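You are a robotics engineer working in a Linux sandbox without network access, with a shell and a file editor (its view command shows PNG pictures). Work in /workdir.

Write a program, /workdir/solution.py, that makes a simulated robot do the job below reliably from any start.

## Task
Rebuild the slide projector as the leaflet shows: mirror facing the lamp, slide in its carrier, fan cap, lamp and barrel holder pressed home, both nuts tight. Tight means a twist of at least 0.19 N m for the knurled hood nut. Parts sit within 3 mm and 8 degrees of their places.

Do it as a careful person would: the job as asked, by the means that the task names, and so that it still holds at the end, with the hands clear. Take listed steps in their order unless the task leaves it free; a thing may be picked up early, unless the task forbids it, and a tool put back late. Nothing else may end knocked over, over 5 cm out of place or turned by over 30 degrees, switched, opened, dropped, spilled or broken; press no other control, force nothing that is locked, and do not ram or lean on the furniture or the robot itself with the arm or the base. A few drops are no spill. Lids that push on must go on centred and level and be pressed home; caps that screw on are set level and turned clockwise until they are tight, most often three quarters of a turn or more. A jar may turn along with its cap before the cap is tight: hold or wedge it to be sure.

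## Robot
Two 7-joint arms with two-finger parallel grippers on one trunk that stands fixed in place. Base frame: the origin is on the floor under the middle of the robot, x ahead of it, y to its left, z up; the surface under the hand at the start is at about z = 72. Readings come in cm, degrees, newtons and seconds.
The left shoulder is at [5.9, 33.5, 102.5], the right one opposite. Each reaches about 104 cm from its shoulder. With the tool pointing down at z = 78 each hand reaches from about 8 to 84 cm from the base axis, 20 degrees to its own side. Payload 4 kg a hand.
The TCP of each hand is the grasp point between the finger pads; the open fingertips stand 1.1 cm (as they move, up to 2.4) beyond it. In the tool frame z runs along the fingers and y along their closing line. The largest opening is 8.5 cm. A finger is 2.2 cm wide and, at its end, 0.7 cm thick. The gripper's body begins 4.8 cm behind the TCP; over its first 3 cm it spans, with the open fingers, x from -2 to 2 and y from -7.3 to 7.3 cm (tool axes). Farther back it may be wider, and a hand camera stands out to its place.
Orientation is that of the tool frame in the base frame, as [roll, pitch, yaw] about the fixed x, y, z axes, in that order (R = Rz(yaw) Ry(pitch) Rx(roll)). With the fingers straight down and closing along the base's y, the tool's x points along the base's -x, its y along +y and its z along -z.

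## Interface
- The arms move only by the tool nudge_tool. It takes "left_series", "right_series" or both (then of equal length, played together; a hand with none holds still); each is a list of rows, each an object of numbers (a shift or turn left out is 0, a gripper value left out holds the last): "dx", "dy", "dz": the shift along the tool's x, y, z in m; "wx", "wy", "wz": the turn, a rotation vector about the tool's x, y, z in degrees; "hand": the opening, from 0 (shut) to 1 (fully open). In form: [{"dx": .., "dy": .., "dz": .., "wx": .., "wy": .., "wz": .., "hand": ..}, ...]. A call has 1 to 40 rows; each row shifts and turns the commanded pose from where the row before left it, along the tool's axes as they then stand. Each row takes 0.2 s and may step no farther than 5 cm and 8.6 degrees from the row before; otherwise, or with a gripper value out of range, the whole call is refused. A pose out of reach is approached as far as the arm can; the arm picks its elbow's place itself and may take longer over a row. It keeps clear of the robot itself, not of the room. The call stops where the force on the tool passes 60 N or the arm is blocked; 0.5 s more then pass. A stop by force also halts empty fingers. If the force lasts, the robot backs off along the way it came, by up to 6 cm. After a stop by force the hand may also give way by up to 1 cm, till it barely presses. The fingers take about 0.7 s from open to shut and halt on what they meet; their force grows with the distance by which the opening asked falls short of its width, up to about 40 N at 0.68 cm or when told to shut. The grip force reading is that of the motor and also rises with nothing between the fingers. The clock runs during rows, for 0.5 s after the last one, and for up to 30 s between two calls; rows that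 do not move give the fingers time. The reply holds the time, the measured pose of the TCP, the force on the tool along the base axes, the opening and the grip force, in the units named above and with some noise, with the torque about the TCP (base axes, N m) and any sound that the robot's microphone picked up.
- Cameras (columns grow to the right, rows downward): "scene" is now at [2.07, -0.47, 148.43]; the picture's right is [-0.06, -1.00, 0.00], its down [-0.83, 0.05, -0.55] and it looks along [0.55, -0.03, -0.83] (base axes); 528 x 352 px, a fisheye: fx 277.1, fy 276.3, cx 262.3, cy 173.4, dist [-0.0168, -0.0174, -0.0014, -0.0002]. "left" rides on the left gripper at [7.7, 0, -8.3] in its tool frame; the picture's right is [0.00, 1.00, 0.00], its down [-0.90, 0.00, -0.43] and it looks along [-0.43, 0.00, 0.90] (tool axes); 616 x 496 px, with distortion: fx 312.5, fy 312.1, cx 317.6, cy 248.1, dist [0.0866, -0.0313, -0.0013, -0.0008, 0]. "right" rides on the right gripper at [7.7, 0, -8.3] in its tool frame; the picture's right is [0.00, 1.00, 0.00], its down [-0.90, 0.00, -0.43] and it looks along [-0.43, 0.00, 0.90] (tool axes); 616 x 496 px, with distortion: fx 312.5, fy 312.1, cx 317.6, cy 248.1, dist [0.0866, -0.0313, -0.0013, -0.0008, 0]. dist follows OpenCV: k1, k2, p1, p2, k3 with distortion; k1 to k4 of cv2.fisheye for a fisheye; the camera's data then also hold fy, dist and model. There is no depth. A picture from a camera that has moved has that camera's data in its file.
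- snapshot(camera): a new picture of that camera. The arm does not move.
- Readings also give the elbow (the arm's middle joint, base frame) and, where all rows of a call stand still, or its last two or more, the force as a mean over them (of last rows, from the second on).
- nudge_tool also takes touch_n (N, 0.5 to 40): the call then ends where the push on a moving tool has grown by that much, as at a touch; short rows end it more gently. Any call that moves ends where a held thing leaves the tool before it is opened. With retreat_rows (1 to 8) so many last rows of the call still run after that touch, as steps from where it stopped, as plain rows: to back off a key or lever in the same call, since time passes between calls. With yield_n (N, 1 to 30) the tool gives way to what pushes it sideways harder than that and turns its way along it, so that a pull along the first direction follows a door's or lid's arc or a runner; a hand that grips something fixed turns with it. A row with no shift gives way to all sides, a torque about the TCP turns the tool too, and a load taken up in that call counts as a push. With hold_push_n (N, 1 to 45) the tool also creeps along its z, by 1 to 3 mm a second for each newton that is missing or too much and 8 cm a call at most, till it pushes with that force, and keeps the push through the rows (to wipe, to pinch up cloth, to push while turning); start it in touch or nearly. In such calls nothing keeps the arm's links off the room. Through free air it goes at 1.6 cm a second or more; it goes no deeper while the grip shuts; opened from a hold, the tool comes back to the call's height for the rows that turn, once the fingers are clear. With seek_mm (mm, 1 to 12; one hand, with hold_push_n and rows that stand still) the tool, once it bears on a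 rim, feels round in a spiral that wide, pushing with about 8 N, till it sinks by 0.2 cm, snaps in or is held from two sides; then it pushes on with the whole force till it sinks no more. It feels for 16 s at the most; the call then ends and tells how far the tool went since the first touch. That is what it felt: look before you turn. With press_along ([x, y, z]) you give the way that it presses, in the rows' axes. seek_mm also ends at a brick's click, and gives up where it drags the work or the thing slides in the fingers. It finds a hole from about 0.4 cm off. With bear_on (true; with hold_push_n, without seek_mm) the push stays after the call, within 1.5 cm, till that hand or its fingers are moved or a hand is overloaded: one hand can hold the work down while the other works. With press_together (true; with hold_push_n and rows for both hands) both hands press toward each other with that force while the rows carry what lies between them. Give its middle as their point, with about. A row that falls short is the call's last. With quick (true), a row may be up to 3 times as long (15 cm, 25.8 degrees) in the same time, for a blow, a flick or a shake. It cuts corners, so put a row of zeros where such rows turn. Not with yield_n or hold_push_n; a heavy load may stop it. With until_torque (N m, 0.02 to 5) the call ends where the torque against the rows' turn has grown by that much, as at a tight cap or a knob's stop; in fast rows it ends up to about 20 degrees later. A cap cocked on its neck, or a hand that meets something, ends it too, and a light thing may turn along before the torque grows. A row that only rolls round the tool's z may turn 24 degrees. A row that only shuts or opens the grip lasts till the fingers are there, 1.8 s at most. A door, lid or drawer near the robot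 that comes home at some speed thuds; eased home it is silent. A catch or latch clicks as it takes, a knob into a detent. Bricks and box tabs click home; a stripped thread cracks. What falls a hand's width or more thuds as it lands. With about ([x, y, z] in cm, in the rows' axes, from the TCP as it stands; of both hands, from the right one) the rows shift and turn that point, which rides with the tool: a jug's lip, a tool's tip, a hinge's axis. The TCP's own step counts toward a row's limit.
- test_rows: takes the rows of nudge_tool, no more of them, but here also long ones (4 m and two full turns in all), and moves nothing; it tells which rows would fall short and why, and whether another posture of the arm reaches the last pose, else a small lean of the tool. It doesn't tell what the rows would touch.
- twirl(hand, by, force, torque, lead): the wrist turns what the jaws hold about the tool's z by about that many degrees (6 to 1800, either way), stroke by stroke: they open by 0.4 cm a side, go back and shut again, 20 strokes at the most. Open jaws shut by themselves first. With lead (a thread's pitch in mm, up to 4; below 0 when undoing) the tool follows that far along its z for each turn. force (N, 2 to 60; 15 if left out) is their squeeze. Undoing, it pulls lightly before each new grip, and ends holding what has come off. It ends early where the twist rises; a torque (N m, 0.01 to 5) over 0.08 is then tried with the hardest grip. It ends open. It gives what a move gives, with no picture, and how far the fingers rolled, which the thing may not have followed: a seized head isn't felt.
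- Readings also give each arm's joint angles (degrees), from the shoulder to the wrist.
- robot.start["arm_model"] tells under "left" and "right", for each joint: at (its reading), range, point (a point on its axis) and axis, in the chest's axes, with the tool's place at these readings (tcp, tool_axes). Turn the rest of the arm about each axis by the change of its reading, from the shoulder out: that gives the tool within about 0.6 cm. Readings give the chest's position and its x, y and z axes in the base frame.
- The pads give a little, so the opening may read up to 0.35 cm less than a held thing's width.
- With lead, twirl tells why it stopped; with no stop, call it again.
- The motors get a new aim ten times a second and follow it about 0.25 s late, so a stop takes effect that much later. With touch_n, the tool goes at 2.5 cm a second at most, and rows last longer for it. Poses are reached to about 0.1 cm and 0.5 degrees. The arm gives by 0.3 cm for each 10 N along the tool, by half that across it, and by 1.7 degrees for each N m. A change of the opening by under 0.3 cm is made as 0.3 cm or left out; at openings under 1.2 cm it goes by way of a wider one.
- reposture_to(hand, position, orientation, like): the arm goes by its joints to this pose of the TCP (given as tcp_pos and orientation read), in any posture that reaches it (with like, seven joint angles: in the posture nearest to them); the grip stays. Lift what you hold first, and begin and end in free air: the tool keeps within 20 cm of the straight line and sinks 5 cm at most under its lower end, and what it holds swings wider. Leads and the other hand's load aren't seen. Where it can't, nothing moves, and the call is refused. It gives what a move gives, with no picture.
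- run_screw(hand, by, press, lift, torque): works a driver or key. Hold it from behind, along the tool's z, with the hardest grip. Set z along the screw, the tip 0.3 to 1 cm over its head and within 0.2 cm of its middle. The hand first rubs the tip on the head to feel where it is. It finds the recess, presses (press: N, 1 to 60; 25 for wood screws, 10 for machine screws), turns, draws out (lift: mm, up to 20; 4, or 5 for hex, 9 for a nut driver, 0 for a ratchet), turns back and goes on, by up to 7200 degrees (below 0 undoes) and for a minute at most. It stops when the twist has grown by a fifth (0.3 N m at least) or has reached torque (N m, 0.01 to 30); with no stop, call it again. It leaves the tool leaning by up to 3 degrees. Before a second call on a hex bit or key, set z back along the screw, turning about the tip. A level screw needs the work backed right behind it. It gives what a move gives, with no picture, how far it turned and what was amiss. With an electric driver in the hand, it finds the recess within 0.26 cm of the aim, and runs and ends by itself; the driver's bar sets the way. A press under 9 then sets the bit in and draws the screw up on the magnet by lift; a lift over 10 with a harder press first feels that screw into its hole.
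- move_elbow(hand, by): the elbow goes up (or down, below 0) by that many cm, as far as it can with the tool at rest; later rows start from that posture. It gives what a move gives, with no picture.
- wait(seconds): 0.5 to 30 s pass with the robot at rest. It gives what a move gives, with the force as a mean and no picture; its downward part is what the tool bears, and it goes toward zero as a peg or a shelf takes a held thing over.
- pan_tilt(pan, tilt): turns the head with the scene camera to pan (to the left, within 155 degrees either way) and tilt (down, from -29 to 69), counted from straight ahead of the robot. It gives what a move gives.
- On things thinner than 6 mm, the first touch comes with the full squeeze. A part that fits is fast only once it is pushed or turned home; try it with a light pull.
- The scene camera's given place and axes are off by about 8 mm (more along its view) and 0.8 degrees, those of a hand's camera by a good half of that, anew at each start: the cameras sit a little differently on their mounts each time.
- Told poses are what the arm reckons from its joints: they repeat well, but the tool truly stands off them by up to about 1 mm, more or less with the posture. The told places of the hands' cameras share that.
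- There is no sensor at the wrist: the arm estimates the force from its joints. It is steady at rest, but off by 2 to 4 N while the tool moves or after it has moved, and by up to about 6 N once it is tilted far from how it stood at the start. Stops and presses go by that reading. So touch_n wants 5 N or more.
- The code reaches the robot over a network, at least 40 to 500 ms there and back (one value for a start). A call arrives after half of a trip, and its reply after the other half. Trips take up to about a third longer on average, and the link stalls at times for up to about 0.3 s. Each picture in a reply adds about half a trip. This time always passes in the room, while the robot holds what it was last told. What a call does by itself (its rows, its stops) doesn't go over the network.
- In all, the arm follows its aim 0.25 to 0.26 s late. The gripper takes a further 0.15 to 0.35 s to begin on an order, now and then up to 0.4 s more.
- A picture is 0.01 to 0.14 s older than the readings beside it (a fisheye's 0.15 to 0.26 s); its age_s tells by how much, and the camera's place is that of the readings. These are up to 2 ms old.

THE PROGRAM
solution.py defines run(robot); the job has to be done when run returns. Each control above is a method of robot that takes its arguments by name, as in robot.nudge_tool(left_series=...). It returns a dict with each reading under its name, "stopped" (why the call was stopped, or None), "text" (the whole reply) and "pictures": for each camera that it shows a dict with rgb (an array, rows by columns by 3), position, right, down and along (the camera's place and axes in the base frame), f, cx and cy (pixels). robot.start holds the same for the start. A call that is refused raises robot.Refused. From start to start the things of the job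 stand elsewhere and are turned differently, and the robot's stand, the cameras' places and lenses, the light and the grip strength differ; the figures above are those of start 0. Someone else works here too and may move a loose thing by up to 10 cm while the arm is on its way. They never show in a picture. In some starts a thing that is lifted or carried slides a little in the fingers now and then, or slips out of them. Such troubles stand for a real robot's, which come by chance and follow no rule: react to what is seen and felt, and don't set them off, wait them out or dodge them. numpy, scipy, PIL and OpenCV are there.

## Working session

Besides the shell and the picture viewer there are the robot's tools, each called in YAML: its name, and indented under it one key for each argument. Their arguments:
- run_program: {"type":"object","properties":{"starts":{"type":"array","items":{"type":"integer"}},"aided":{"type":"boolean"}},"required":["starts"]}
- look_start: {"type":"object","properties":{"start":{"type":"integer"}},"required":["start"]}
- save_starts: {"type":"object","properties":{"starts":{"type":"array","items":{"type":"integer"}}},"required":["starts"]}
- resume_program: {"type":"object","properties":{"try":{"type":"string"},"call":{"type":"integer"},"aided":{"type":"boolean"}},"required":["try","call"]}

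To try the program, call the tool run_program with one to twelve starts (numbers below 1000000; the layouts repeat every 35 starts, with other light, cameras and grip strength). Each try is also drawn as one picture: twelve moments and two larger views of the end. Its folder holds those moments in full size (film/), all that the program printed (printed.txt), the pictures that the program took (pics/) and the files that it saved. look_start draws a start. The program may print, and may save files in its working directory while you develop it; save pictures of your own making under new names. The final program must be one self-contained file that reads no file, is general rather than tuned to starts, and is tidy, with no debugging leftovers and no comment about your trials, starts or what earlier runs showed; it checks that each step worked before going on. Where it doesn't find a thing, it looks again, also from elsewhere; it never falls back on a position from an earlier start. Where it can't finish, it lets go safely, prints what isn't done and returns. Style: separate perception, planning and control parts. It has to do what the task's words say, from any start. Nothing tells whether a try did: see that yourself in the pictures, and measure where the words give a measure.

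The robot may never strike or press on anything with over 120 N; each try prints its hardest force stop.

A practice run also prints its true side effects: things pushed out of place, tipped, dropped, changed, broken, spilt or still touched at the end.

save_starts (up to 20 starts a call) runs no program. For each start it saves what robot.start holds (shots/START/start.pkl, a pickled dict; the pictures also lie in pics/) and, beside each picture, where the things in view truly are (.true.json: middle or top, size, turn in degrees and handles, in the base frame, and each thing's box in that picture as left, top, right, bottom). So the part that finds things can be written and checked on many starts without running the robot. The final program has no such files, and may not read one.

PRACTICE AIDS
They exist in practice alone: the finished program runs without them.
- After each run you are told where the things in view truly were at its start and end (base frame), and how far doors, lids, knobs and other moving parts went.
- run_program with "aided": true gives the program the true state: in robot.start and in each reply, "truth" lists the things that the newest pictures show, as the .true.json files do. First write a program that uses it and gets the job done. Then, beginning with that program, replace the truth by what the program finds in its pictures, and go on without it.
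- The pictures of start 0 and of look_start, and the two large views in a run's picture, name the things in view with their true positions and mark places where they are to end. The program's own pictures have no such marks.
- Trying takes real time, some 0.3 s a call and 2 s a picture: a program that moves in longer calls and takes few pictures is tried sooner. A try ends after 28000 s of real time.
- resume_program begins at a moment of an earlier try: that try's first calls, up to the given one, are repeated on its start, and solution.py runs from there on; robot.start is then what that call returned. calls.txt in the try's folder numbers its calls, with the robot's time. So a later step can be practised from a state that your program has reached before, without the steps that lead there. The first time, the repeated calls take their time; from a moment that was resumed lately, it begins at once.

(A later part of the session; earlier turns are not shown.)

```bash
cd /workdir && cat src/00_head.py src/20_shapes.py; cat dev/dbg.py dev/ed.py dev/lv.py dev/sv.py dev/mc.py dev/mc2.py
```

```text
"""Rebuild the slide projector in the order of its leaflet.

The file has five parts:
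  geometry    poses, convex solids and the shapes of the parts, the base and the gripper
  perception  finds those shapes in the hand cameras' pictures and fits their poses
  planning    arm kinematics, clearances and the choice of hand, grasp and way
  control     moves the arms, picks parts up and seats them
  job         the leaflet's steps, each checked before the next begins

Lengths are in cm, angles in degrees, forces in newtons; poses are 4 x 4 matrices.
"""
from copy import copy
from dataclasses import dataclass
from functools import cached_property, lru_cache
from itertools import chain, product

import cv2
import numpy as np
from scipy.ndimage import gaussian_filter1d
from scipy.optimize import linear_sum_assignment
from scipy.spatial import ConvexHull
from scipy.spatial.transform import Rotation



# ======================================================================================
# Geometry: the gripper, the kit and the bench
# ======================================================================================

FULL_GAP = 8.5


def fingertip(gap):
    """How far the fingertips stand beyond the TCP at this opening."""
    return np.interp(gap, (0, 1.72, 3.43, 5.12, 6.83, 8.51), (2.41, 2.41, 2.30, 2.07, 1.66, 1.08))


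def pad_solids(gap):
    face, tip = gap / 2, fingertip(gap)
    corner = [(0.62 + 0.48 * np.cos(a), tip - 0.48 + 0.48 * np.sin(a)) for a in np.radians([0, 22.5, 45, 67.5, 90])]
    profile = [(side * x, z) for side in (-1, 1) for x, z in corner + [(1.1, tip - 3.74)]]
    return mirrored([Solid([(x, y, z) for x, z in profile for y in ys], colour)
                     for ys, colour in (((face, face + 0.15), "black"), ((face + 0.15, face + 0.66), "grey"))])


def hand_solids(gap):
    """The gripper behind its pads, with camera and wrist, in the tool frame."""
    face, tip = gap / 2, fingertip(gap)
    knuckle = np.interp(gap, (0, FULL_GAP), (5.4, 7.3))
    finger = [prism((-0.75, 0.75), [(face + 0.66, tip - 0.6), (face + 1.25, tip - 1.3), (face + 1.3, tip - 4.2),
                                    (face + 0.66, tip - 4.2)], "black"),
              prism((-0.9, 0.9), [(face + 0.1, tip - 3.8), (face + 1.35, tip - 3.6), (face + 2.8, tip - 5.2),
                                  (face + 2.8, tip - 6.2), (face + 0.1, tip - 5.6)], "black"),
              prism((-1.45, 1.45), [(face + 1.7, tip - 4.9), (face + 2.8, tip - 4.7), (knuckle, -6.2), (knuckle, -9.5),
                                    (face + 1.7, -9.5)], "black"),
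              prism((-2, 2), [(face, tip - 5.7), (face + 1.2, tip - 5.4), (3.2, -8.5), (0.5, -8.5),
                              (0.5, -6.8)], "black")]
    return mirrored(finger) + [box(2, 4.2, (-9, -5.2), "black"), rod((-15, -7.8), 4.1, "black", sides=12),
                               rod((-35, -15), 4.9, "white", sides=12), box((-5.5, -3), 2.8, (-12.2, -8), "black"),
                               box((3, 7.7), 4.9, (-16.7, -13.1), "white")]


@lru_cache(maxsize=None)
def _gripper(gap, with_camera):
    camera = [box((6.4, 9.8), 1.5, (-13.5, -8.1), "black")] if with_camera else []
    return Shape(pad_solids(gap) + hand_solids(gap) + camera, 1.0)


def gripper(gap, with_camera=True):
    return _gripper(round(float(gap), 1), with_camera)


OPEN_PADS = Shape(pad_solids(8.51), 0.2)
OPEN_HAND = Shape(hand_solids(8.51), 1.0)


@dataclass(frozen=True)
class Pinch:
    """A way to hold a part: across an axis of that width, at one of some points."""
    across: tuple
    width: float
    points: tuple
    cost: float = 0.0


@dataclass(frozen=True, eq=False)
class Kind:
    """What is known of a thing beforehand."""
    name: str
    shape: Shape
    mark: str = None            # the colour by which it is looked for
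    downs: tuple = (-Z,)        # its own directions that may point down when it lies still
    folds: int = 1              # it is the same after a turn of 360 / folds degrees about its z
    pinches: tuple = ()
    rolls: bool = False         # it is round about its z, or nearly
    tips: tuple = ()            # more directions that may point down when it is let go: it then tips upright

    @cached_property
    def alike(self):
        return [turn(Z, 360 * k / self.folds) for k in range(self.folds)]


ROUND = 24
MAKESHIFT = 40      # the cost of a grasp that is only good enough to get a part out of a tight spot


def on_axis(*heights):
    return tuple((0, 0, z) for z in heights)


def tilted(degrees):
    """The direction that points down when an upright thing leans by so much."""
    return turn(Y, -degrees)[:3, :3] @ -Z


def channels(xs, ys, zs, colour):
    """Two upright U channels that face each other across y = 0."""
    (inner, outer), (lips, web, back) = xs, ys
    return mirrored([box(outer, (web, back), zs, colour), box((inner, outer), (lips, web), zs, colour),
                     box((-outer, -inner), (lips, web), zs, colour)])


def cradle(half_length, zs, colour):
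    foot, floor, lips = zs
    return [box(half_length, 2.06, (foot, floor), colour)] + mirrored(
        [prism((-half_length, half_length), [(0.92, floor), (2.06, floor), (2.06, lips)], colour)])


def facing_x(x, z, solids):
    return moved(shift(x, 0, z) @ turn(Y, 90), solids)


# The base's x runs from the fan to the barrel; its origin is on the table under its middle.
DECK, OPTICAL_AXIS = 3.02, 6.52
FAN_X, POST_X, POST_Y, LAMP_X, CARRIER_X, CRADLE_X = -10.0, -11.0, 3.4, -3.4, 6.8, 11.2
MIRROR_X, BRASS_X, GREEN_X, STEEL_X = -6.2, -0.5, 1.7, 3.9


def base_solids():
    """The base with its spindle, posts, socket, slots and cradle."""
    slot = [box(0.75, 2.93, (DECK, 4.02), "black")] + channels((0.34, 0.75), (2.05, 2.54, 2.93), (4.02, 5.88), "black")
    lug = Solid([(a * r, b * r, z) for a, b in product((-1, 1), repeat=2)
                 for z, r in ((DECK, 0.53), (3.8, 0.53), (4.2, 0.25))], "grey")
    solids = [rounded_box(14.75, 5.62, (0.38, DECK), 0.57, "grey"),
              box((8.8, 10.35), (-5.92, -5.62), (1.12, 2.03), "red"),
              box((-7.78, 1.29), (-5.64, -5.62), (0.92, 2.34), "label"),
              rod((DECK, 4.1), 1.41, "black", (FAN_X, 0)),
              lathe([(4.1, 0.3), (7.36, 0.3), (7.48, 0.18)], "steel", (FAN_X, 0), 16),
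              rod((DECK, 4.31), 1.42, "white", (LAMP_X, 0)),
              Solid([(x, y, z) for y in (-1.39, 1.39)
                     for x, z in ((8.03, DECK), (8.47, DECK), (8.47, 5.24), (8.18, 5.66), (8.03, 5.66))], "grey")]
    solids += mirrored([disc(4.31, 0.18, at=(LAMP_X, 0.6)),
                        rod((DECK, 10.48), 0.5, "steel", (POST_X, POST_Y), 24),
                        lathe([(10.48, 0.31), (11.63, 0.31), (11.83, 0.16)], "steel", (POST_X, POST_Y), 16),
                        box((CRADLE_X - 0.8, CRADLE_X + 0.8), (2.06, 3.52), (DECK, 4.99), "grey"),
                        disc(4.99, 0.31, at=(CRADLE_X, 2.8))]
                       + moved(shift(-13.08, 3.98), [lug]) + moved(shift(4.33, 3.98), [lug]))
    solids += moved(shift(CARRIER_X), channels((0.74, 1.14), (2.74, 3.24, 3.64), (DECK, 5.09), "grey"))
    solids += moved(shift(CRADLE_X), cradle(2.02, (DECK, 4.53, 5.64), "grey"))
    for x in (MIRROR_X, BRASS_X, GREEN_X, STEEL_X):
        solids += moved(shift(x), slot)
    return solids


def board_solids():
    solids = [box(7.98, 12.47, (0, 1), "wood"), box((3, 5.95), (4, 11.87), (1, 2.35), "wood"),
              box((2.72, 6.31), (-2.97, 0.61), (1, 2.27), "wood")]
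    solids += moved(shift(-3.58, 1.01) @ turn(Z, 90), channels((0.74, 1.14), (2.74, 3.24, 3.64), (1, 2.1), "wood"))
    return solids + moved(shift(-4.2, 8.82), cradle(2.0, (1, 1.58, 2.68), "wood"))


RACK_SLOTS = [(shift(3.1 * k, 0, 3.7), 0.35 if k else 0.2) for k in range(-2, 3)]      # poses and half widths


def rack_solids():
    solids = [box(7.78, 3.59, (0, 1.18), "wood")]
    for slot, half in RACK_SLOTS:
        solids += moved(shift(slot[0, 3]), channels((half, half + 0.39), (2.1, 2.57, 2.95), (1.18, 2.48), "wood"))
    return solids


def bench_solids():
    """The wall, the other kits with their leaflets and the floor before the table, in the frame of the base."""
    leaflet = [(24.3, 0), (39.4, 26.3), (44.5, 0)]
    return ([prism(xs, leaflet, "white") for xs in ((-95, -52), (51.3, 95))]
            + [box(95, (45, 55), (0, 60), "white"), box(95, (-90, -34), (0, 0.4), "black"),
               box((-61, -41.5), (-8.4, 8.4), (0, 1.2), "wood"), box((-61, -42.3), (-7.5, 7.5), (1.2, 4.2), "steel"),
               box((-65, -43), (11.8, 15.8), (0, 3.2), "red"), box((-95, -63), (-9, 21), (0, 10), "green"),
               box((42.8, 95), (-8.6, 11.7), (0, 1.05), "wood"), box((44.2, 52), (-8, 10.5), (1.05, 4), "red"),
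               box((47.5, 95), (-8, 14), (4, 16), "steel")])


def wheel_solids():
    blade = [box((0.75, 2.33), 0.1, (0.3, 1.21), "red")]
    return ([rod((0, 0.3), 2.39, "red"), rod((0.3, 2.38), 0.8, "red", sides=24), disc(2.38, 0.34), disc(0, 0.34)]
            + [solid for k in range(8) for solid in moved(turn(Z, 45 * k), blade)])


def lamp_solids():
    dome = [(4.4 + 1.2 * np.sin(a), 1.21 * np.cos(a)) for a in np.radians([0, 15, 30, 45, 60, 75, 88])]
    return ([rod((0, 1.16), 1.2, "steel"), rod((1.16, 4.4), 1.15, "glass"), lathe(dome, "blue")]
            + mirrored([lathe([(0, 0.18), (-0.85, 0.18), (-1.0, 0.09)], "brass", (0, 0.6), 12)]))


def hood_solids():
    return ([box(9.42, 4.88, (0, 7.83), "teal"), box((-2.03, 3.55), 1.97, (7.83, 9.8), "chimney")]
            + mirrored([disc(7.83, 0.33, at=(-6.72, POST_Y))]) + facing_x(9.42, 3.6, [disc(0, 1.7)]))


def nut_solids():
    return [rod((0, 0.58), 0.7, "black"), rod((0.58, 1.46), 1.21, "black"), disc(1.46, 0.31), disc(0, 0.31)]


def carrier_solids():
    return [box(0.7, 3.18, (0, 0.84), "orange")] + channels((0.2, 0.7), (1.82, 2.55, 3.18), (0.84, 4.45), "orange")


def barrel_solids():
    return [rod((0, 4.8), 1.96, "black"), rod((4.8, 6.1), 2.39, "steel"), disc(6.1, 1.68, "pane")]


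def holder_solids():
    leg = box(0.67, (2.41, 3.18), (0, 3.58), "brass")
    peg = lathe([(0, 0.29), (-1.05, 0.29), (-1.15, 0.2)], "steel", (0, 2.8), 16)
    return [box(0.67, 3.18, (3.58, 4.29), "brass")] + mirrored([leg, peg])


def plate(name, colour, panes, thickness=0.6):
    """A square frame whose x is square to its faces."""
    shape = Shape([box(thickness / 2, 2.49, 2.49, colour)] + panes, 0.15)
    beside = 0.58 - thickness / 2
    edges = Pinch(Y, 5.0, on_axis(1.4, 2.0) + tuple((x, 0, z) for x in (beside, -beside) for z in (1.4, 0)))
    return Kind(name, shape, colour, downs=(X, -X, -Z), pinches=(edges,))


def round_panes(*xs):
    return [pane for x in xs for pane in facing_x(x, 0, [disc(0, 1.94, "pane")])]


BASE = Kind("projector base", Shape(base_solids(), 0.3), "grey")
BOARD = Kind("parts board", Shape(board_solids(), 0.35), "wood")
RACK = Kind("lens rack", Shape(rack_solids(), 0.25), "wood", folds=2)
LEAFLET = Kind("leaflet", Shape([prism((-21.1, 21.1), [(-9.7, 0), (5.2, 26.4), (9.7, 0)], "white")], 0.8))
BENCH = Kind("bench", Shape(bench_solids(), 0.8))

WHEEL = Kind("fan wheel", Shape(wheel_solids(), 0.15), "red", downs=(-Z, tilted(146), Z), folds=8, rolls=True,
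             pinches=(Pinch(Y, 1.6, on_axis(2.0, 2.4)), Pinch(Y, 4.76, on_axis(0.6, 0, 0.2), cost=3)),
             tips=(tilted(30), tilted(58)))
CAP = Kind("fan cap", Shape([lathe([(0, 0.8), (1.1, 0.8), (1.18, 0.7)], "white"), disc(0, 0.3)], 0.1), "white",
           downs=(-Z, Z, X), folds=ROUND, rolls=True,
           pinches=(Pinch(Y, 1.6, on_axis(0.85, 0.6, 0.3, 0, 1.15)), Pinch(Z, 1.18, on_axis(0.59), cost=4)))
LAMP = Kind("lamp", Shape(lamp_solids(), 0.15), "blue",
            downs=tuple(turn(Z, a)[:3, 0] for a in (0, 45, 90, 135)), folds=2, rolls=True,
            pinches=(*[Pinch(turn(Z, a)[:3, 1], 2.3, on_axis(3.2, 2.4), cost=0.004 * min(a, 180 - a))
                       for a in range(0, 180, 10)],
                     *[Pinch(turn(Z, a)[:3, 1], 2.3, on_axis(1.6, 4.0, 0.6), cost=MAKESHIFT)
                       for a in range(0, 180, 15)],
                     Pinch(Z, 6.6, on_axis(2.3), cost=6)))
LAMP_BODY, LAMP_PINS = Shape(LAMP.shape.solids[:3], 0.3), Shape(LAMP.shape.solids[3:], 0.06)
MIRROR = plate("mirror", "black", round_panes(0.3))
BRASS_LENS = plate("brass-framed lens", "brass", round_panes(0.3, -0.3))
GREEN_FILTER = plate("green heat filter", "green", round_panes(0.3, -0.3))
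STEEL_LENS = plate("steel-framed lens", "steel", round_panes(0.3, -0.3))
SLIDE = plate("slide", "white", [box(0.16, 1.75, 1.2, "picture")], 0.3)
PLATES = (GREEN_FILTER, BRASS_LENS, MIRROR, SLIDE, STEEL_LENS)
HOOD = Kind("hood", Shape(hood_solids(), 0.3), "teal", downs=(-Z, Y, -Y),
            pinches=(Pinch(X, 5.6, ((0.76, 0, 9.2),)), Pinch(Y, 3.95, ((0.3, 0, 9.2),), cost=2)))
NUT = Kind("hood nut", Shape(nut_solids(), 0.1), "black", downs=(-Z, Z, X, tilted(48.7)), folds=ROUND, rolls=True,
           pinches=(Pinch(Y, 2.4, on_axis(1.2, 0.9, 0.6)), Pinch(Z, 1.46, on_axis(0.73), cost=4)))
CARRIER = Kind("slide carrier", Shape(carrier_solids(), 0.15), "orange", downs=(-Z, X, Z, Y), folds=2,
               pinches=(Pinch(Y, 6.36, on_axis(3.5, 2.6, 1.0) + ((0.3, 0, 3.5), (-0.3, 0, 3.5))),
                        Pinch(X, 1.4, ((0, 2.7, 3.6), (0, -2.7, 3.6), (0, 0, 0.5)), cost=4),
                        Pinch(Z, 0.84, on_axis(0.42), cost=3), Pinch(-Z, 0.84, on_axis(0.42), cost=3)))
BARREL = Kind("lens barrel", Shape(barrel_solids(), 0.2), "black", downs=(tilted(85), -Z, Z), folds=ROUND, rolls=True,
              pinches=(Pinch(Y, 3.95, on_axis(2.9, 2.0)), Pinch(Y, 4.78, on_axis(5.3), cost=3),
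                       Pinch(Z, 6.1, on_axis(3.05), cost=8)))
HOLDER = Kind("barrel holder", Shape(holder_solids(), 0.15), "brass", downs=(X, -Z, Z, Y), folds=2,
              pinches=(Pinch(Y, 6.36, on_axis(3.2, 2.2, 1.2)), Pinch(X, 1.34, on_axis(4.15, 3.9), cost=1),
                       Pinch(Z, 0.71, on_axis(3.93), cost=3), Pinch(-Z, 0.71, on_axis(3.93), cost=3),
                       Pinch(Y, 0.77, ((0, 2.8, 2), (0, -2.8, 2)), cost=4)))


# ---------------- dev only ----------------
import time as _time, pickle as _pickle, traceback as _tb
np.set_printoptions(suppress=True,linewidth=200,precision=2)
_LOG=open('log.txt','w',buffering=1);_S={'n':0,'t':0,'truth':{},'v':0,'t0':_time.time()}
def _log(*a): print('[%d %.0f]'%(_S['n'],_S['t']),*a,file=_LOG)
def _p6(T): return np.r_[T[:3,3],rotation_vector(T)].round(2)
_call=Arm.call
def _logged_call(self,control,aim,**k):
    before=self.pose;r=_call(self,control,aim,**k);_S['n']+=1;_S['t']=self.reply['t']
    opts={a:b for a,b in k.items() if a not in('left_series','right_series','position','orientation','like','hand','press_along')}
    rows=k.get(self.side+'_series',[])
    if rows!=[{}] or opts: _log('   ',self.side[0],control[:6],len(rows),opts or '','d',(self.pose-before)[:3,3].round(2),'miss',None if aim is None else offset_between(aim,self.pose).round(2),'F',self.reading('contact_force'),'gap',self.gap,(self.stopped or '').split(': ')[-1][:60],*['%s=%s'%(a,b) for a,b in self.reply.items() if a not in _S['keys'] and 'allow' not in a and 'stopped' not in a and ('mean' not in a or 'hold_push_n' in k) and (self.side in a or not a.startswith(('left','right')))])
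    if control=='twirl': _log('      TEXT',[l for l in self.reply['text'].split('\n') if not l.startswith(('left_','right_','chest','head','t:'))])
    return r
Arm.call=_logged_call
def _look(self):
    self.rows([{}],self.aim);o=self.robot.snapshot(camera=self.side);_S['n']+=1;pic=o['pictures'][self.side]
    v=View(pic,self.camera,self.pose,self.gap);v.name=_S['n']
    cv2.imwrite('v%d.png'%v.name,pic['rgb'][...,::-1])
    _pickle.dump(dict(pic={k:x for k,x in pic.items() if k!='rgb'},side=self.side,tool=self.pose,gap=self.gap,truth=o.get('truth'),mount=self.camera.mount,table=self.camera.table_rgb,load=self.load and self.load.kind.name,hold=self.hold,level=_S['w'].level,
        world=[(t.kind.name,t.pose) for t in [_S['w'].bench]+_S['w'].known()]),open('v%d.pkl'%v.name,'wb'))
    _S['truth']=o.get('truth') or [];return v
Arm.look=_look
_NAMES={'projector base':'projector base','lens rack':'lens rack','fan wheel':'fan wheel','fan cap':'fan cap','lamp':'projector lamp','mirror':'lamp mirror','slide':'colour slide','hood':'lamp hood','hood nut':'knurled hood nut','parts board':'projector parts board'}
def _terr(kind,pose):
    c=apply(pose,kind.shape.middle);L=[np.array(t['centre'])-c for t in _S['truth'] if t['name']==_NAMES.get(kind.name,kind.name)]
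    return 'true-fit %s'%min(L,key=np.linalg.norm).round(2) if L else ''
def _f(f): return 'sup %.2f seen %d col %.2f ft %.1f m %.2f'%(f.support,f.seen,f.colours,f.footing,f.merit)
def _wrap(name,after=None,before=None,owner=None):
    fn=getattr(owner,name) if owner else globals()[name]
    def w(*a,**k):
        if before: before(*a,**k)
        r=fn(*a,**k)
        if after: after(r,*a,**k)
        return r
    setattr(owner,name,w) if owner else globals().__setitem__(name,w)
def _ln(T): return 'lean %.0f cam %+.1f hd %.0f'%(angle_between(T[:3,2],-Z),T[2,0],np.degrees(np.arctan2(T[1,0],T[0,0])))
_wrap('search',lambda f,th,V,*a,**k:_log(' search',th.kind.name,_f(f),None if f.pose is None else _p6(f.pose)))
_wrap('search_rack',lambda f,th,V,*a,**k:_log(' rack',th.kind.name,_f(f)))
_wrap('fit_in_hand',lambda f,p,h,v,w:_log('  hand v%d'%v.name,_f(f),offset_between(h,f.pose).round(2),_terr(p.kind,v.tool@f.pose)))
_wrap('disc_contrast',lambda r,th,f,*a:r is not None and _log(' contrast %.2f'%r,(inverse(th.pose)@f)[:3,2].round()))
_wrap('fit_leaning',lambda f,th,*a:_log('  leaning',th.kind.name,_f(f)))
_wrap('plan_aside',lambda r,arms,w,p,cramped:_log(' aside',p.kind.name,cramped,r and (r.arm.side,round(r.cost,1),r.width)))
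_wrap('reverse',lambda *a:_log(' REVERSED'))
_wrap('plan_transfer',lambda r,arms,w,p,*a:_log(' plan',r[1],r[0] and (r[0].arm.side,round(r[0].cost,1),r[0].width,_ln(r[0].start@inverse(r[0].hold)),_ln(r[0].goal@inverse(r[0].hold)))))
_wrap('misfit',lambda r,p,g:_log(' located',p.kind.name,_p6(p.pose),'off goal',r[0].round(2),'%.1f'%r[1],_terr(p.kind,p.pose)))
_wrap('advance',before=lambda rig,p,s:_log('==',p.kind.name,'real %.0f'%(_time.time()-_S['t0'])))
for _n in('grasp','insert','set_down','press_home','clear_hand','let_go'): _wrap(_n,before=lambda *a,_n=_n:_log(' -',_n))
_wrap('press_home',lambda r,*a:_log('  pressed',r))
_wrap('let_go',before=lambda arm,*a:_log('  part in base frame',_p6(inverse(_S['w'].base.pose)@arm.pose@arm.hold)))
_wrap('push_down',before=lambda arm,*a,**k:arm.load and _log('  part in base frame',_p6(inverse(_S['w'].base.pose)@arm.pose@arm.hold)))
_fe=fit_edges
def fit_edges(shape,pose,views,spread,*a,**k):
    f=_fe(shape,pose,views,spread,*a,**k)
    if __import__('sys')._getframe(1).f_code.co_name=='follow': _log('  base' if shape is BASE.shape else '  rack',_f(f),offset_between(pose,f.pose).round(2))
    return f
_rf=refine
def refine(th,pose,views,w,spread=None):
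    import sys
    f=_rf(th,pose,views,w,spread)
    if sys._getframe(1).f_code.co_name in('grasp','measure'): _log('  refine',[v.name for v in views],_f(f),offset_between(pose,f.pose).round(2))
    return f
_wrap('fit_near',lambda f,th,pl,V,w:len(V)<3 and _log('  near',_f(f),None if f.pose is None else _p6(f.pose)))
_si=Setback.__init__
Setback.__init__=lambda s,*a:(_log('!! SETBACK',*a),_si(s,*a))[1]
_wrap('__init__',lambda r,rig,robot:_S.update(w=rig.world,keys=set(robot.start)),owner=Rig)
_run=run
def run(robot):
    try: _run(robot)
    except Exception: _log(_tb.format_exc());print(_tb.format_exc()[-600:])
    _log('END real %.0f'%(_time.time()-_S['t0']))

import os as _os
def _save(rig,p,s):
    w=rig.world;T=[w.bench,w.leaflet,w.base,w.board,w.rack,*w.parts]
    _pickle.dump(dict(things=[(t.pose,T.index(t.carrier) if t.carrier else None) for t in T],fast=[t.fast for t in T],level=w.level,step=STEPS.index(s),start=_S['start'],
        arms=[(a.camera.mount,a.camera.table_rgb,a.parked) for a in rig.arms]),open('state%d.pkl'%_S['n'],'wb'))
_wrap('advance',before=_save)
_fp=advance
def advance(rig,p,s): return True if STEPS.index(s)<_S.get('skip',0) else _fp(rig,p,s)
_run2=run
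def run(robot):
    global STEPS
    if robot.start['t']>0:
        tr,n,*fake=open('/workdir/dev/resume.txt').read().split();st=_pickle.load(open('/workdir/runs/%s/state%s.pkl'%(tr,n),'rb'));_S['n']=int(n)
        for k,v in st['start'].items(): robot.start.setdefault(k,v)
        def gb(rig):
            w=rig.world;T=[w.bench,w.leaflet,w.base,w.board,w.rack,*w.parts];w.level=st['level']
            for t,(p,c) in zip(T,st['things']): t.pose,t.carrier=p,None if c is None else T[c]
            for a,x in zip(rig.arms,st['arms']): a.camera.mount,a.camera.table_rgb,a.parked=x
            for t,f in zip(T,st.get('fast',[])): t.fast=f
            for name in fake:
                t=getattr(w,name);w.move(t,offset_by(t.pose,np.array([3,-4,0,0,0,9.])))
            return True
        Rig.get_bearings=gb;_S['skip']=st['step']
    _S['start']={k:v for k,v in robot.start.items() if k in('arm_model','chest position','chest axes')}
    _run2(robot)
def sub(f,a,b,n=1):
    f=f if '/' in f else __import__('glob').glob('/workdir/src/'+f+'*')[0]
    s=open(f).read(); assert a in s,(f,a); open(f,'w').write(s.replace(a,b,n))
def between(f,a,b,new):
    f=f if '/' in f else __import__('glob').glob('/workdir/src/'+f+'*')[0]
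    s=open(f).read();i=s.index(a);j=s.index(b,i) if b else len(s);open(f,'w').write(s[:i]+new+s[j:])
from sv import *
KN={k.name:k for k in (BENCH,LEAFLET,BASE,BOARD,RACK,HOOD,*PLATES,WHEEL,CARRIER,HOLDER,LAMP,BARREL,CAP,NUT)}
def lv(run,n):
    """view, world, raw of a logged look"""
    p=pickle.load(open(f'/workdir/runs/{run}/v{n}.pkl','rb'));c=Camera();c.mount=p['mount'];c.table_rgb=p['table']
    v=View(dict(p['pic'],rgb=np.ascontiguousarray(cv2.imread(f'/workdir/runs/{run}/v{n}.png')[...,::-1])),c,p['tool'],p['gap']);v.name=n
    w=World();w.level=p['level']
    for name,T in p['world']:
        t=next(t for t in [w.bench,w.leaflet,w.base,w.board,w.rack,*w.parts] if t.kind.name==name and t.pose is None);t.pose=T
    return v,w,p
def thing(w,name): return next(t for t in [w.base,w.board,w.rack,*w.parts] if t.kind.name==name)
import pickle,glob,sys,time,os
from core import *
np.set_printoptions(suppress=True,linewidth=170)
def load(run):
    out={};truth={}
    for h in 'rl':
        cam=Camera();V=[]
        for f in sorted(glob.glob(f'/workdir/runs/{run}/{h}[sc][0-9].pkl')):
            p=pickle.load(open(f,'rb'));v=View(p,cam,p['read'],8.51);v.name=f[-7:-4];v.read=p.get('read');V.append(v)
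            for t in p['truth']:
                L=truth.setdefault(t['name'],[])
                if not any(np.allclose(t['centre'],u['centre'],atol=.3) for u in L): L.append(t)
        out[h]=V
    return out,truth
RUNS=[f'010_start{i}' for i in (8,29,6,14,15,20)]
def overlay(v,items,scale=2,crop=None,pad=15):
    im=(255*(v.rgb[...,::-1]/255.)**.7).astype(np.uint8)
    px=np.vstack([v.project(apply(T,Contour(v,s,T,[v.fingers]).points)) for s,T in items]+[np.zeros((0,2))])
    lo,hi=np.zeros(2,int),v.size
    if crop:
        c=np.vstack([v.project(apply(T,s.corners)) for s,T in items]);c=c[c[:,0]>-99]
        if len(c):
            lo=np.clip(c.min(0)-pad,0,v.size-20).astype(int);hi=np.clip(c.max(0)+pad,lo+20,v.size).astype(int)
        scale=crop/max(hi-lo)
    im=cv2.resize(im[lo[1]:hi[1],lo[0]:hi[0]],None,fx=scale,fy=scale,interpolation=cv2.INTER_CUBIC)
    for q in (px-lo+.5)*scale-.5: cv2.circle(im,(int(round(q[0]*8)),int(round(q[1]*8))),5,(0,255,0),-1,cv2.LINE_AA,3)
    return im
def sheet(ims,cols,f='/workdir/dev/m.png'):
    H=max(i.shape[0] for i in ims);W=max(i.shape[1] for i in ims)
    ims=[cv2.copyMakeBorder(i,0,H-i.shape[0],0,W-i.shape[1],0) for i in ims]
    while len(ims)%cols: ims.append(np.zeros_like(ims[0]))
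    cv2.imwrite(f,np.vstack([np.hstack(ims[i:i+cols]) for i in range(0,len(ims),cols)]))
"""Random resting poses of dropped parts near fixtures -> dev/mc.pkl"""
from lv import *
import types
def scene(run,step):
    for f in sorted(glob.glob(f'/workdir/runs/{run}/state*.pkl'),key=lambda f:int(f.split('state')[1][:-4])):
        st=pickle.load(open(f,'rb'))
        if st['step']==step: break
    start=pickle.load(open(glob.glob('/workdir/shots/*/start.pkl')[0],'rb'));start.update(st['start'])
    rig=Rig(types.SimpleNamespace(start=start));w=rig.world;w.level=st['level']
    T=[w.bench,w.leaflet,w.base,w.board,w.rack,*w.parts]
    for t,(p,c) in zip(T,st['things']): t.pose,t.carrier=p,None if c is None else T[c]
    part=[p for p in w.parts if p.kind is STEPS[step].kind and p.carrier is not w.base][0];part.carrier=None
    return rig,part
def gap(w,part,T):
    pts=apply(T,part.kind.shape.cloud)
    return min([pts[:,2].min()-w.level]+[o.kind.shape.gap_to(apply(inverse(o.pose),pts),1) for o in w.known([part])]
      +[part.kind.shape.gap_to(apply(inverse(T)@o.pose,o.kind.shape.cloud),1) for o in (w.base,)])
def supported(w,part,T):
    pts=apply(raised(T,-0.1),part.kind.shape.cloud);c=apply(T,part.kind.shape.middle)
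    d=np.min([pts[:,2]-w.level]+[o.kind.shape.distance(apply(inverse(o.pose),pts)) for o in w.known([part]) if np.linalg.norm(o.middle-c)<o.kind.shape.radius+5],0)
    q=pts[d<-0.02]
    if len(q)<1: return False
    ang=np.radians(np.arange(0,360,20));D=np.c_[np.cos(ang),np.sin(ang)]
    return (((q-c)[:,:2]@D.T).max(0)>-0.15).all()
def drop(w,part,rng):
    k=part.kind
    while True:
        down=k.downs[rng.integers(len(k.downs))] if k not in PLATES else X
        fx=[w.base,w.base,w.base,w.rack if k in PLATES else w.board][rng.integers(4)];h=fx.kind.shape.half_size+4
        xy=apply(fx.pose,np.r_[rng.uniform(-h[:2],h[:2]),0])
        T=raised(lying_at(k,turn(Z,rng.uniform(0,360))@upright(down),np.r_[xy[:2],w.level]),15)
        for _ in range(60):
            g=gap(w,part,T)
            if g<0.02: break
            T=raised(T,-g)
        if not supported(w,part,T): continue
        a=rng.uniform(0,6.28);d=np.array([np.cos(a),np.sin(a),0])
        for _ in range(50):
            T2=shift(*0.1*d)@T
            if gap(w,part,raised(T2,0.12))<0.02: break
            T=T2
        else: continue
        if supported(w,part,T): return T
if __name__=='__main__':
    rng=np.random.default_rng(0);out=[]
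    for run in ('030_start148','030_start152','030_start157','029_start141'):
        for step in (0,1,2,4,8,10,11,12,13):
            rig,part=scene(run,step)
            for _ in range(8): out.append((run,step,drop(rig.world,part,rng)))
        print(run,flush=True)
    pickle.dump(out,open('mc.pkl','wb'))
from mc import *
import collections
res=[];cnt=collections.Counter();t0=time.time()
for i,(run,step,T) in enumerate(pickle.load(open('mc.pkl','rb'))):
    rig,part=scene(run,step);part.pose=T;w=rig.world;k=part.kind
    src=Station(rig.arms,k,T,Obstacles(w,[part]),TIGHT_PLAY,room=-0.05);tools,widths,costs=grasps_of(k)
    ok=any(fits_hand(k,g) and min(c for c,_ in src.offers(g))<np.inf for g in (costs+src.at_least).argsort() if np.isfinite(src.at_least[g]))
    cnt[k.name,ok]+=1;res.append(ok)
    if not ok: print(i,k.name,apply(inverse(w.base.pose)@T,k.shape.middle).round(1),'down',(-T[2,:3]).round(1),'%.0fs'%(time.time()-t0),flush=True)
print(sorted(cnt.items()));pickle.dump(res,open('mc2.pkl','wb'))
```

```bash
cd /workdir && cat src/10_geometry.py src/30_edges.py | grep -v '^$'
```

```text
# ======================================================================================
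# Geometry: poses and solids
# ======================================================================================
X, Y, Z = np.eye(3)
def unit(v):
    v = np.asarray(v, float)
    return v / np.maximum(np.linalg.norm(v, axis=-1, keepdims=True), 1e-12)
def pose_of(position=(0, 0, 0), rotation=None):
    pose = np.eye(4)
    pose[:3, 3] = position
    if rotation is not None:
        pose[:3, :3] = rotation
    return pose
def shift(x=0.0, y=0.0, z=0.0):
    return pose_of((x, y, z))
def turn(axis, degrees=1.0):
    """The rotation by the rotation vector axis * degrees, as a pose."""
    return pose_of(rotation=Rotation.from_rotvec(np.multiply(axis, degrees), degrees=True).as_matrix())
def inverse(pose):
    return pose_of(-pose[:3, 3] @ pose[:3, :3], pose[:3, :3].T)
def apply(pose, points):
    return np.asarray(points, float) @ pose[:3, :3].T + pose[:3, 3]
def rotation_vector(pose):
    return Rotation.from_matrix(pose[..., :3, :3]).as_rotvec(degrees=True)
def offset_between(start, end):
    """Shift and rotation vector, in the outer frame's axes, that take start to end."""
    return np.r_[end[:3, 3] - start[:3, 3], rotation_vector(end[:3, :3] @ start[:3, :3].T)]
def offset_by(pose, offset):
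    """The pose shifted and turned about its own origin; undoes offset_between."""
    return pose_of(pose[:3, 3] + offset[:3], turn(offset[3:])[:3, :3] @ pose[:3, :3])
def apart(a, b):
    """Distance and angle between two poses."""
    offset = offset_between(a, b)
    return np.linalg.norm(offset[:3]), np.linalg.norm(offset[3:])
def angle_between(a, b):
    return np.degrees(np.arccos(np.clip(unit(a) @ unit(b), -1, 1)))
class Solid:
    """The convex hull of some points, in one colour."""
    def __init__(self, points, colour):
        self.points, self.colour = np.asarray(points, float), colour
        self.low, self.high = self.points.min(0), self.points.max(0)
        self.hull = ConvexHull(self.points)
        _, first = np.unique(self.hull.equations.round(4) + 0.0, axis=0, return_index=True)
        self.planes = self.hull.equations[first]
    def edges(self):
        """Each edge as its two corners' indices and the normals of its two faces."""
        normals = self.hull.equations[:, :3]
        for face, (corners, neighbours) in enumerate(zip(self.hull.simplices, self.hull.neighbors)):
            for k, other in enumerate(neighbours):
                if other > face and normals[face] @ normals[other] < 0.9999:
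                    yield corners[k - 1], corners[k - 2], normals[face], normals[other]
def box(xs, ys, zs, colour):
    """A box from its extents; a single number stands for plus and minus that much."""
    return Solid(list(product(*[(-e, e) if np.isscalar(e) else e for e in (xs, ys, zs)])), colour)
def rounded_box(xs, ys, zs, radius, colour):
    core = box(xs, ys, zs, colour).points
    inward = np.sign(core.mean(0) - core)
    arc = np.radians([0, 30, 60, 89.5])
    ball = np.array([(np.cos(a) * np.cos(b), np.cos(a) * np.sin(b), np.sin(a)) for a, b in product(arc, arc)])
    return Solid((core[:, None] + inward[:, None] * radius * (1 - ball)).reshape(-1, 3), colour)
def prism(xs, section, colour):
    """A section of (y, z) corners, drawn out along x."""
    return Solid([(x, y, z) for x in xs for y, z in section], colour)
def lathe(profile, colour, at=(0, 0), sides=32):
    """A body of revolution about an upright axis, from (z, radius) pairs."""
    angles = np.arange(sides) * 2 * np.pi / sides
    return Solid([(at[0] + r * np.cos(a), at[1] + r * np.sin(a), z) for z, r in profile for a in angles], colour)
def rod(zs, radius, colour, at=(0, 0), sides=32):
    return lathe([(z, radius) for z in zs], colour, at, sides)
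def disc(z, radius, colour="hole", at=(0, 0)):
    """A hole or a pane, drawn as a flat disc on a face."""
    return rod((z - 0.012, z + 0.012), radius, colour, at, sides=24)
def moved(pose, solids):
    return [Solid(apply(pose, s.points), s.colour) for s in solids]
def mirrored(solids):
    """The solids together with their mirror images across y = 0."""
    return solids + [Solid(s.points * (1, -1, 1), s.colour) for s in solids]
class Shape:
    """A union of solids, with points sampled along its edges and over its skin."""
    def __init__(self, solids, spacing):
        self.solids, self.spacing = solids, spacing
        self.planes = np.vstack([s.planes for s in solids])
        self.firsts = np.cumsum([0] + [len(s.planes) for s in solids[:-1]])
        self.colours = np.array([s.colour for s in solids])
        self.centres = np.array([s.points.mean(0) for s in solids])
        self.corners = np.vstack([s.points for s in solids])
        self.middle = (self.corners.min(0) + self.corners.max(0)) / 2
        self.half_size = self.corners.max(0) - self.middle
        self.radius = np.linalg.norm(self.corners - self.middle, axis=1).max()
    def depths(self, points):
        """How far each point lies outside each solid; below zero it is inside."""
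        return np.maximum.reduceat(points @ self.planes[:, :3].T + self.planes[:, 3], self.firsts, axis=1)
    def distance(self, points):
        return self.depths(points).min(1)
    def gap_to(self, points, enough):
        """The least distance of any of the points, counted up to enough."""
        points = points[(abs(points - self.middle) < self.half_size + enough).all(1)]
        for solid in self.solids:
            near = points[((points > solid.low - max(enough, 0)) & (points < solid.high + max(enough, 0))).all(1)]
            if len(near):
                enough = min(enough, (near @ solid.planes[:, :3].T + solid.planes[:, 3]).max(1).min())
        return enough
    def hides(self, eye, points, margin):
        """Whether the shape, grown by margin, stands between the eye and each point."""
        normals = self.planes[:, :3].astype(np.float32)
        at_eye = (normals @ eye + self.planes[:, 3] - margin).astype(np.float32)
        slope = (points - eye).astype(np.float32) @ normals.T
        slope[slope == 0] = 1e-9
        crossing = -at_eye / slope
        enter = np.maximum.reduceat(np.where(slope < 0, crossing, 0), self.firsts, axis=1)
        leave = np.minimum.reduceat(np.where(slope > 0, crossing, 1), self.firsts, axis=1)
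        return (np.maximum(enter, 0) < np.minimum(leave, 1)).any(1)
    @cached_property
    def outline(self):
        """Edge samples: points, tangents, the normals on both sides, lengths and solids."""
        rows = []
        for index, solid in enumerate(self.solids):
            for a, b, left, right in solid.edges():
                start, run = solid.points[a], solid.points[b] - solid.points[a]
                length = np.linalg.norm(run)
                count = max(1, round(length / self.spacing))
                if length > 0.03:
                    rows += [np.r_[start + run * (k + 0.5) / count, run / length, left, right, length / count, index]
                             for k in range(count)]
        rows = np.array(rows)
        keep = self.distance(rows[:, :3]) > -0.02
        for face, other in ((rows[:, 6:9], rows[:, 9:12]), (rows[:, 9:12], rows[:, 6:9])):
            beyond = rows[:, :3] + 0.04 * unit(other - face * (other * face).sum(1, keepdims=True))
            same_colour = self.colours[rows[:, 13].astype(int), None] == self.colours
            goes_on = ((self.depths(beyond - 0.005 * face) < 0) & same_colour).any(1)
            sharp = (face * other).sum(1) < 0.8
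            keep &= ~(sharp & goes_on & (self.distance(beyond + 0.005 * face) > 0))
        rows = rows[keep]
        return rows[:, :3], rows[:, 3:6], rows[:, 6:9], rows[:, 9:12], rows[:, 12], rows[:, 13].astype(int)
    @cached_property
    def skin(self):
        """Points spread evenly over the outside, with their normals and colours."""
        random = np.random.default_rng(0)
        points, normals, colours = [], [], []
        for solid in self.solids:
            triangles = solid.points[solid.hull.simplices]
            sides = triangles[:, 1:] - triangles[:, :1]
            areas = np.linalg.norm(np.cross(sides[:, 0], sides[:, 1]), axis=1) / 2
            count = int(areas.sum() / (1.5 * self.spacing) ** 2) + 1
            chosen = np.searchsorted(np.cumsum(areas), (np.arange(count) + 0.5) / count * areas.sum())
            points.append(np.einsum("nk,nkd->nd", random.dirichlet((1, 1, 1), count), triangles[chosen]))
            normals.append(solid.hull.equations[chosen, :3])
            colours += [solid.colour] * count
        points, normals = np.vstack(points), np.vstack(normals)
        outside = self.distance(points + 0.005 * normals) > 0
        return points[outside], normals[outside], np.array(colours)[outside]
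    @cached_property
    def cloud(self):
        """Surface points for judging clearances, edges first, about 0.25 cm apart or wider."""
        points = np.vstack([self.outline[0], self.skin[0]])
        _, first = np.unique(np.floor(points / 0.25).astype(int), axis=0, return_index=True)
        return points[first]
# ======================================================================================
# Perception: views and the fitting of a shape's edges to them
# ======================================================================================
CAMERA_IN_TOOL = shift(7.7, 0, -8.35) @ turn(Y, -25.5) @ turn(Z, 90)
class Camera:
    """A hand camera and what has been learnt about its mount and its colours."""
    def __init__(self):
        self.mount = CAMERA_IN_TOOL.copy()
        self.table_rgb = None
class View:
    """One picture of a hand camera, with the tool's pose and opening when it was taken."""
    def __init__(self, picture, camera, tool, gap):
        self.camera, self.tool, self.gap, self.rgb = camera, tool, gap, picture["rgb"]
        self.load = []      # what the hand holds, as screens
        self.soft = cv2.GaussianBlur(np.float32(self.rgb), (0, 0), 0.9)
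        self.focal = np.array([picture["f"], picture.get("fy", picture["f"])])
        self.centre = np.array([picture["cx"], picture["cy"]])
        self.distortion = np.array(picture["dist"], float)
        self.size = np.array(self.rgb.shape[1::-1])
        self.tone = cv2.GaussianBlur(np.sqrt(self.rgb.astype(np.float32) + 6) * 16, (0, 0), 0.6)
    @property
    def pose(self):
        return self.tool @ self.camera.mount
    @property
    def eye(self):
        return self.pose[:3, 3]
    @property
    def fingers(self):
        """The hand as something that hides other things."""
        return gripper(self.gap, with_camera=False), self.tool, 0.06
    def from_tool(self):
        """The same view with the tool's frame for the world's."""
        view = copy(self)
        view.tool = np.eye(4)
        return view
    def project(self, points):
        """Pixels of points; those far outside the field of view get (-100, -100)."""
        local = apply(inverse(self.pose), points)
        x, y = np.moveaxis(local[..., :2] / np.maximum(local[..., 2:], 1e-3), -1, 0)
        k1, k2, p1, p2, k3 = self.distortion
        r2 = np.minimum(x * x + y * y, 2.5)
        gain = 1 + r2 * (k1 + r2 * (k2 + r2 * k3))
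        bent = np.stack([x * gain + 2 * p1 * x * y + p2 * (r2 + 2 * x * x),
                         y * gain + 2 * p2 * x * y + p1 * (r2 + 2 * y * y)], -1)
        return np.where(r2[..., None] < 2.5, bent * self.focal + self.centre, -100.0)
    def inside(self, pixels, border=3):
        return ((pixels >= border) & (pixels < self.size - border)).all(-1)
    def in_sight(self, points, screens):
        seen = self.inside(self.project(points))
        seen[seen] = ~hidden(self.eye, points[seen], screens)
        return seen
def hidden(eye, points, screens):
    """Whether any of the (shape, pose, margin) stands between the eye and each point."""
    covered = np.zeros(len(points), bool)
    for shape, pose, margin in screens:
        index = np.flatnonzero(~covered)
        start, ends = apply(inverse(pose), eye), apply(inverse(pose), points[index])
        run = ends - start
        nearest = np.clip(run @ (shape.middle - start) / (run * run).sum(1), 0, 1)
        near = np.linalg.norm(start + nearest[:, None] * run - shape.middle, axis=1) < shape.radius + 0.3
        if near.any():
            covered[index[near]] = shape.hides(start, ends[near], margin)
    return covered
def sample(image, pixels):
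    """An image's values at a (rows, columns, 2) array of pixel positions."""
    pixels = pixels.astype(np.float32)
    return cv2.remap(image, pixels[..., 0], pixels[..., 1], cv2.INTER_LINEAR, borderMode=cv2.BORDER_REPLICATE)
class Contour:
    """Those edge samples of a posed shape that one view can show."""
    def __init__(self, view, shape, pose, others):
        points, tangents, left, right, lengths, _ = shape.outline
        sight = unit(apply(inverse(pose), view.eye) - points)
        facing_left, facing_right = (left * sight).sum(1), (right * sight).sum(1)
        silhouette = facing_left * facing_right < 0
        crease = ((left * right).sum(1) < 0.8) & (facing_left > 0) & (facing_right > 0)
        foreshortening = np.linalg.norm(np.cross(tangents, sight), axis=1)
        index = np.flatnonzero((silhouette | crease) & (foreshortening > 0.25))
        index = index[view.in_sight(apply(pose, points[index] + 0.03 * sight[index]), [(shape, pose, -0.015)] + others)]
        self.view, self.index = view, index
        self.points, self.tangents, self.silhouette = points[index], tangents[index], silhouette[index]
        ranges = np.linalg.norm(apply(pose, self.points) - view.eye, axis=1)
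        self.lengths = lengths[index] * foreshortening[index] * view.focal[0] / ranges
    def match(self, pose, reach):
        """Search across each edge, reach pixels either way, for the picture's edge.
        Returns the samples, the pixel shift per cm of their movement, the offsets found
        in pixels and how much each of them counts.
        """
        view, points = self.view, apply(pose, self.points)
        pixels = view.project(points)
        motion = np.stack([view.project(points + 0.01 * axis) - pixels for axis in (X, Y, Z)], 1) / 0.01
        along = unit(np.einsum("nd,ndk->nk", self.tangents @ pose[:3, :3].T, motion))
        across = along[:, ::-1] * (1, -1)
        step = max(0.5, reach / 10)
        offsets = np.arange(-int(reach / step) - 2, int(reach / step) + 3) * step
        line = pixels[:, None] + offsets[:, None] * across[:, None]
        profile = sum(sample(view.tone, line + side * along[:, None]) for side in (-1.2, 0, 1.2)) / 3
        slope = np.linalg.norm(profile[:, 2:] - profile[:, :-2], axis=2) / (2 * step) * max(1.0, step)
        before, here, after = slope[:, :-2], slope[:, 1:-1], slope[:, 2:]
        peaks = np.where((here >= before) & (here > after), here, 0)
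        best = (peaks * np.exp(-0.5 * (offsets[2:-2] / (0.6 * reach)) ** 2)).argmax(1)
        rows = np.arange(len(best))
        before, here, after = before[rows, best], here[rows, best], after[rows, best]
        vertex = np.clip(0.5 * (before - after) / np.minimum(before - 2 * here + after, -1e-6), -0.5, 0.5)
        contrast = np.maximum(peaks[rows, best] - 2.5, 0)
        weights = contrast / (contrast + 8) * view.inside(pixels)
        return points, np.einsum("ndk,nk->nd", motion, across), offsets[2:-2][best] + vertex * step, weights
def twist_rows(points, pull, origin):
    """How shifts (cm) and turns (degrees) about origin move the points across their edges."""
    return np.c_[pull, np.radians(np.cross(points - origin, pull))]
def solve_robustly(rows, offsets, weights, prior, prior_offset, reach):
    """The step that best explains the offsets, outliers aside."""
    step, spread = np.zeros(rows.shape[1]), max(0.6, reach / 3)
    for width in (2 * spread, spread, spread):
        trust = weights / (1 + ((offsets - rows @ step) / width) ** 2) ** 2
        information = rows.T @ (rows * trust[:, None]) + prior
        step = np.linalg.solve(information, rows.T @ (trust * offsets) + prior @ prior_offset)
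    return step
FAINT, LIKELY, SURE = 0.15, 0.3, 0.4        # merits: worth a look if there is no better, worth a look, believed
@dataclass
class Fit:
    """A thing's pose and how well the pictures bear it out."""
    pose: np.ndarray = None
    support: float = 0.0    # the share of the expected edges that the pictures show
    seen: float = 0.0       # the length of the expected edges, in pixels
    colours: float = 0.0    # how well the pictures' colours agree, from -1 to 1
    footing: float = 1.0    # how well a thing can rest in that pose, from 0 to 1
    @property
    def merit(self):
        return self.support * self.seen / (self.seen + 60) * np.clip(0.5 + self.colours, 0, 1.1) * self.footing
    @property
    def convinces(self):
        """Whether it is good enough by itself; clear edges make up for colours that are lost in the shade."""
        clear_edges = self.support > 0.68 and self.seen > 300
        return self.merit > SURE or clear_edges and self.colours > -0.2 and self.footing > 0.9
    @property
    def confirms(self):
        """Whether it is good enough for a thing that was expected just there."""
        return self.support > 0.43 and self.seen > 60 and self.colours > -0.35
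def fit_edges(shape, pose, views, spread, reaches, others=(), expected=None):
    """Move a shape till its edges lie on those of the views.
    The spread tells how far it may be from the expected pose: six numbers, or rows of six
    for as many ways to be off. The reaches are the search widths in pixels, one for each round.
    """
    to_middle, ways = shift(*shape.middle), np.diag(spread) if np.ndim(spread) == 1 else spread
    centred, prior = pose @ to_middle, np.linalg.inv(ways.T @ ways)
    anchor = centred if expected is None else expected @ to_middle
    outlined, support, seen = None, 0.0, 0.0
    for reach in reaches:
        if outlined is None or np.any(np.greater(apart(outlined, pose), (0.6, 3))):
            contours = [Contour(view, shape, pose, [view.fingers, *view.load, *others]) for view in views]
            contours, outlined = [contour for contour in contours if len(contour.points) > 3], pose
        if not contours:
            return Fit(pose)
        points, pull, offsets, weights = map(np.concatenate, zip(*[contour.match(pose, reach) for contour in contours]))
        lengths = np.concatenate([contour.lengths for contour in contours])
        rows = twist_rows(points, pull, centred[:3, 3])
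        step = solve_robustly(rows, offsets, weights * lengths / 4, prior, offset_between(centred, anchor), reach)
        centred = offset_by(centred, step)
        pose, seen = centred @ inverse(to_middle), lengths.sum()
        agreement = np.minimum(2 * weights, 1) * np.exp(-0.5 * ((offsets - rows @ step) / 0.8) ** 2)
        support = (lengths * agreement).sum() / seen
    return Fit(pose, support, seen)
def find_pads(views):
    """Shift the camera on its mount till the open pads lie where its pictures show them."""
    view = views[0].from_tool()
    tone = np.median([v.tone.mean(2) for v in views], 0).astype(np.float32)
    contour = Contour(view, OPEN_PADS, view.tool, [(OPEN_HAND, view.tool, 0)])
    points, tangents = contour.points[contour.silhouette], contour.tangents[contour.silhouette]
    across = unit(view.project(points + 0.01 * tangents) - view.project(points))[:, ::-1] * (2, -2)
    shifts = np.array(list(product(np.arange(-1.6, 1.61, 0.12), repeat=3)))
    scores = []
    for some in np.array_split(shifts, 10):
        pixels = view.project(points - some[:, None])
        scores.append(np.sqrt(abs(sample(tone, pixels + across) - sample(tone, pixels - across))).mean(1))
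    view.camera.mount = shift(*shifts[np.concatenate(scores).argmax()]) @ view.camera.mount
    calibrate(views, None, (6, 5, 4, 3, 2))
def calibrate(views, base_pose, reaches):
    """Fit one camera's mount to the open pads and, if its pose is given, to the base."""
    camera = views[0].camera
    prior = np.diag(1 / np.square([0.5, 0.5, 0.5, 0.4, 0.4, 0.4, 1, 1, 1, 0.1, 0.1, 3]))
    for reach in reaches:
        blocks = []
        for view in views:
            sights = [(OPEN_PADS, view.tool, [(OPEN_HAND, view.tool, 0)])]
            if base_pose is not None:
                sights.append((BASE.shape, base_pose, [view.fingers]))
            for shape, pose, others in sights:
                contour = Contour(view, shape, pose, others)
                if len(contour.points) > 3:
                    points, pull, offsets, weights = contour.match(pose, reach)
                    in_tool = apply(inverse(view.tool), points)
                    by_mount = -twist_rows(in_tool, pull @ view.tool[:3, :3], camera.mount[:3, 3])
                    by_base = twist_rows(points, pull, pose[:3, 3]) * (shape is BASE.shape)
                    blocks.append(np.c_[by_mount, by_base, offsets, weights * contour.lengths / 4])
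        table = np.vstack(blocks)
        back = np.r_[offset_between(camera.mount, CAMERA_IN_TOOL), np.zeros(6)]
        step = solve_robustly(table[:, :12], table[:, 12], table[:, 13], prior, back, reach)
        camera.mount = offset_by(camera.mount, step[:6])
        base_pose = None if base_pose is None else offset_by(base_pose, step[6:])
    return base_pose
```

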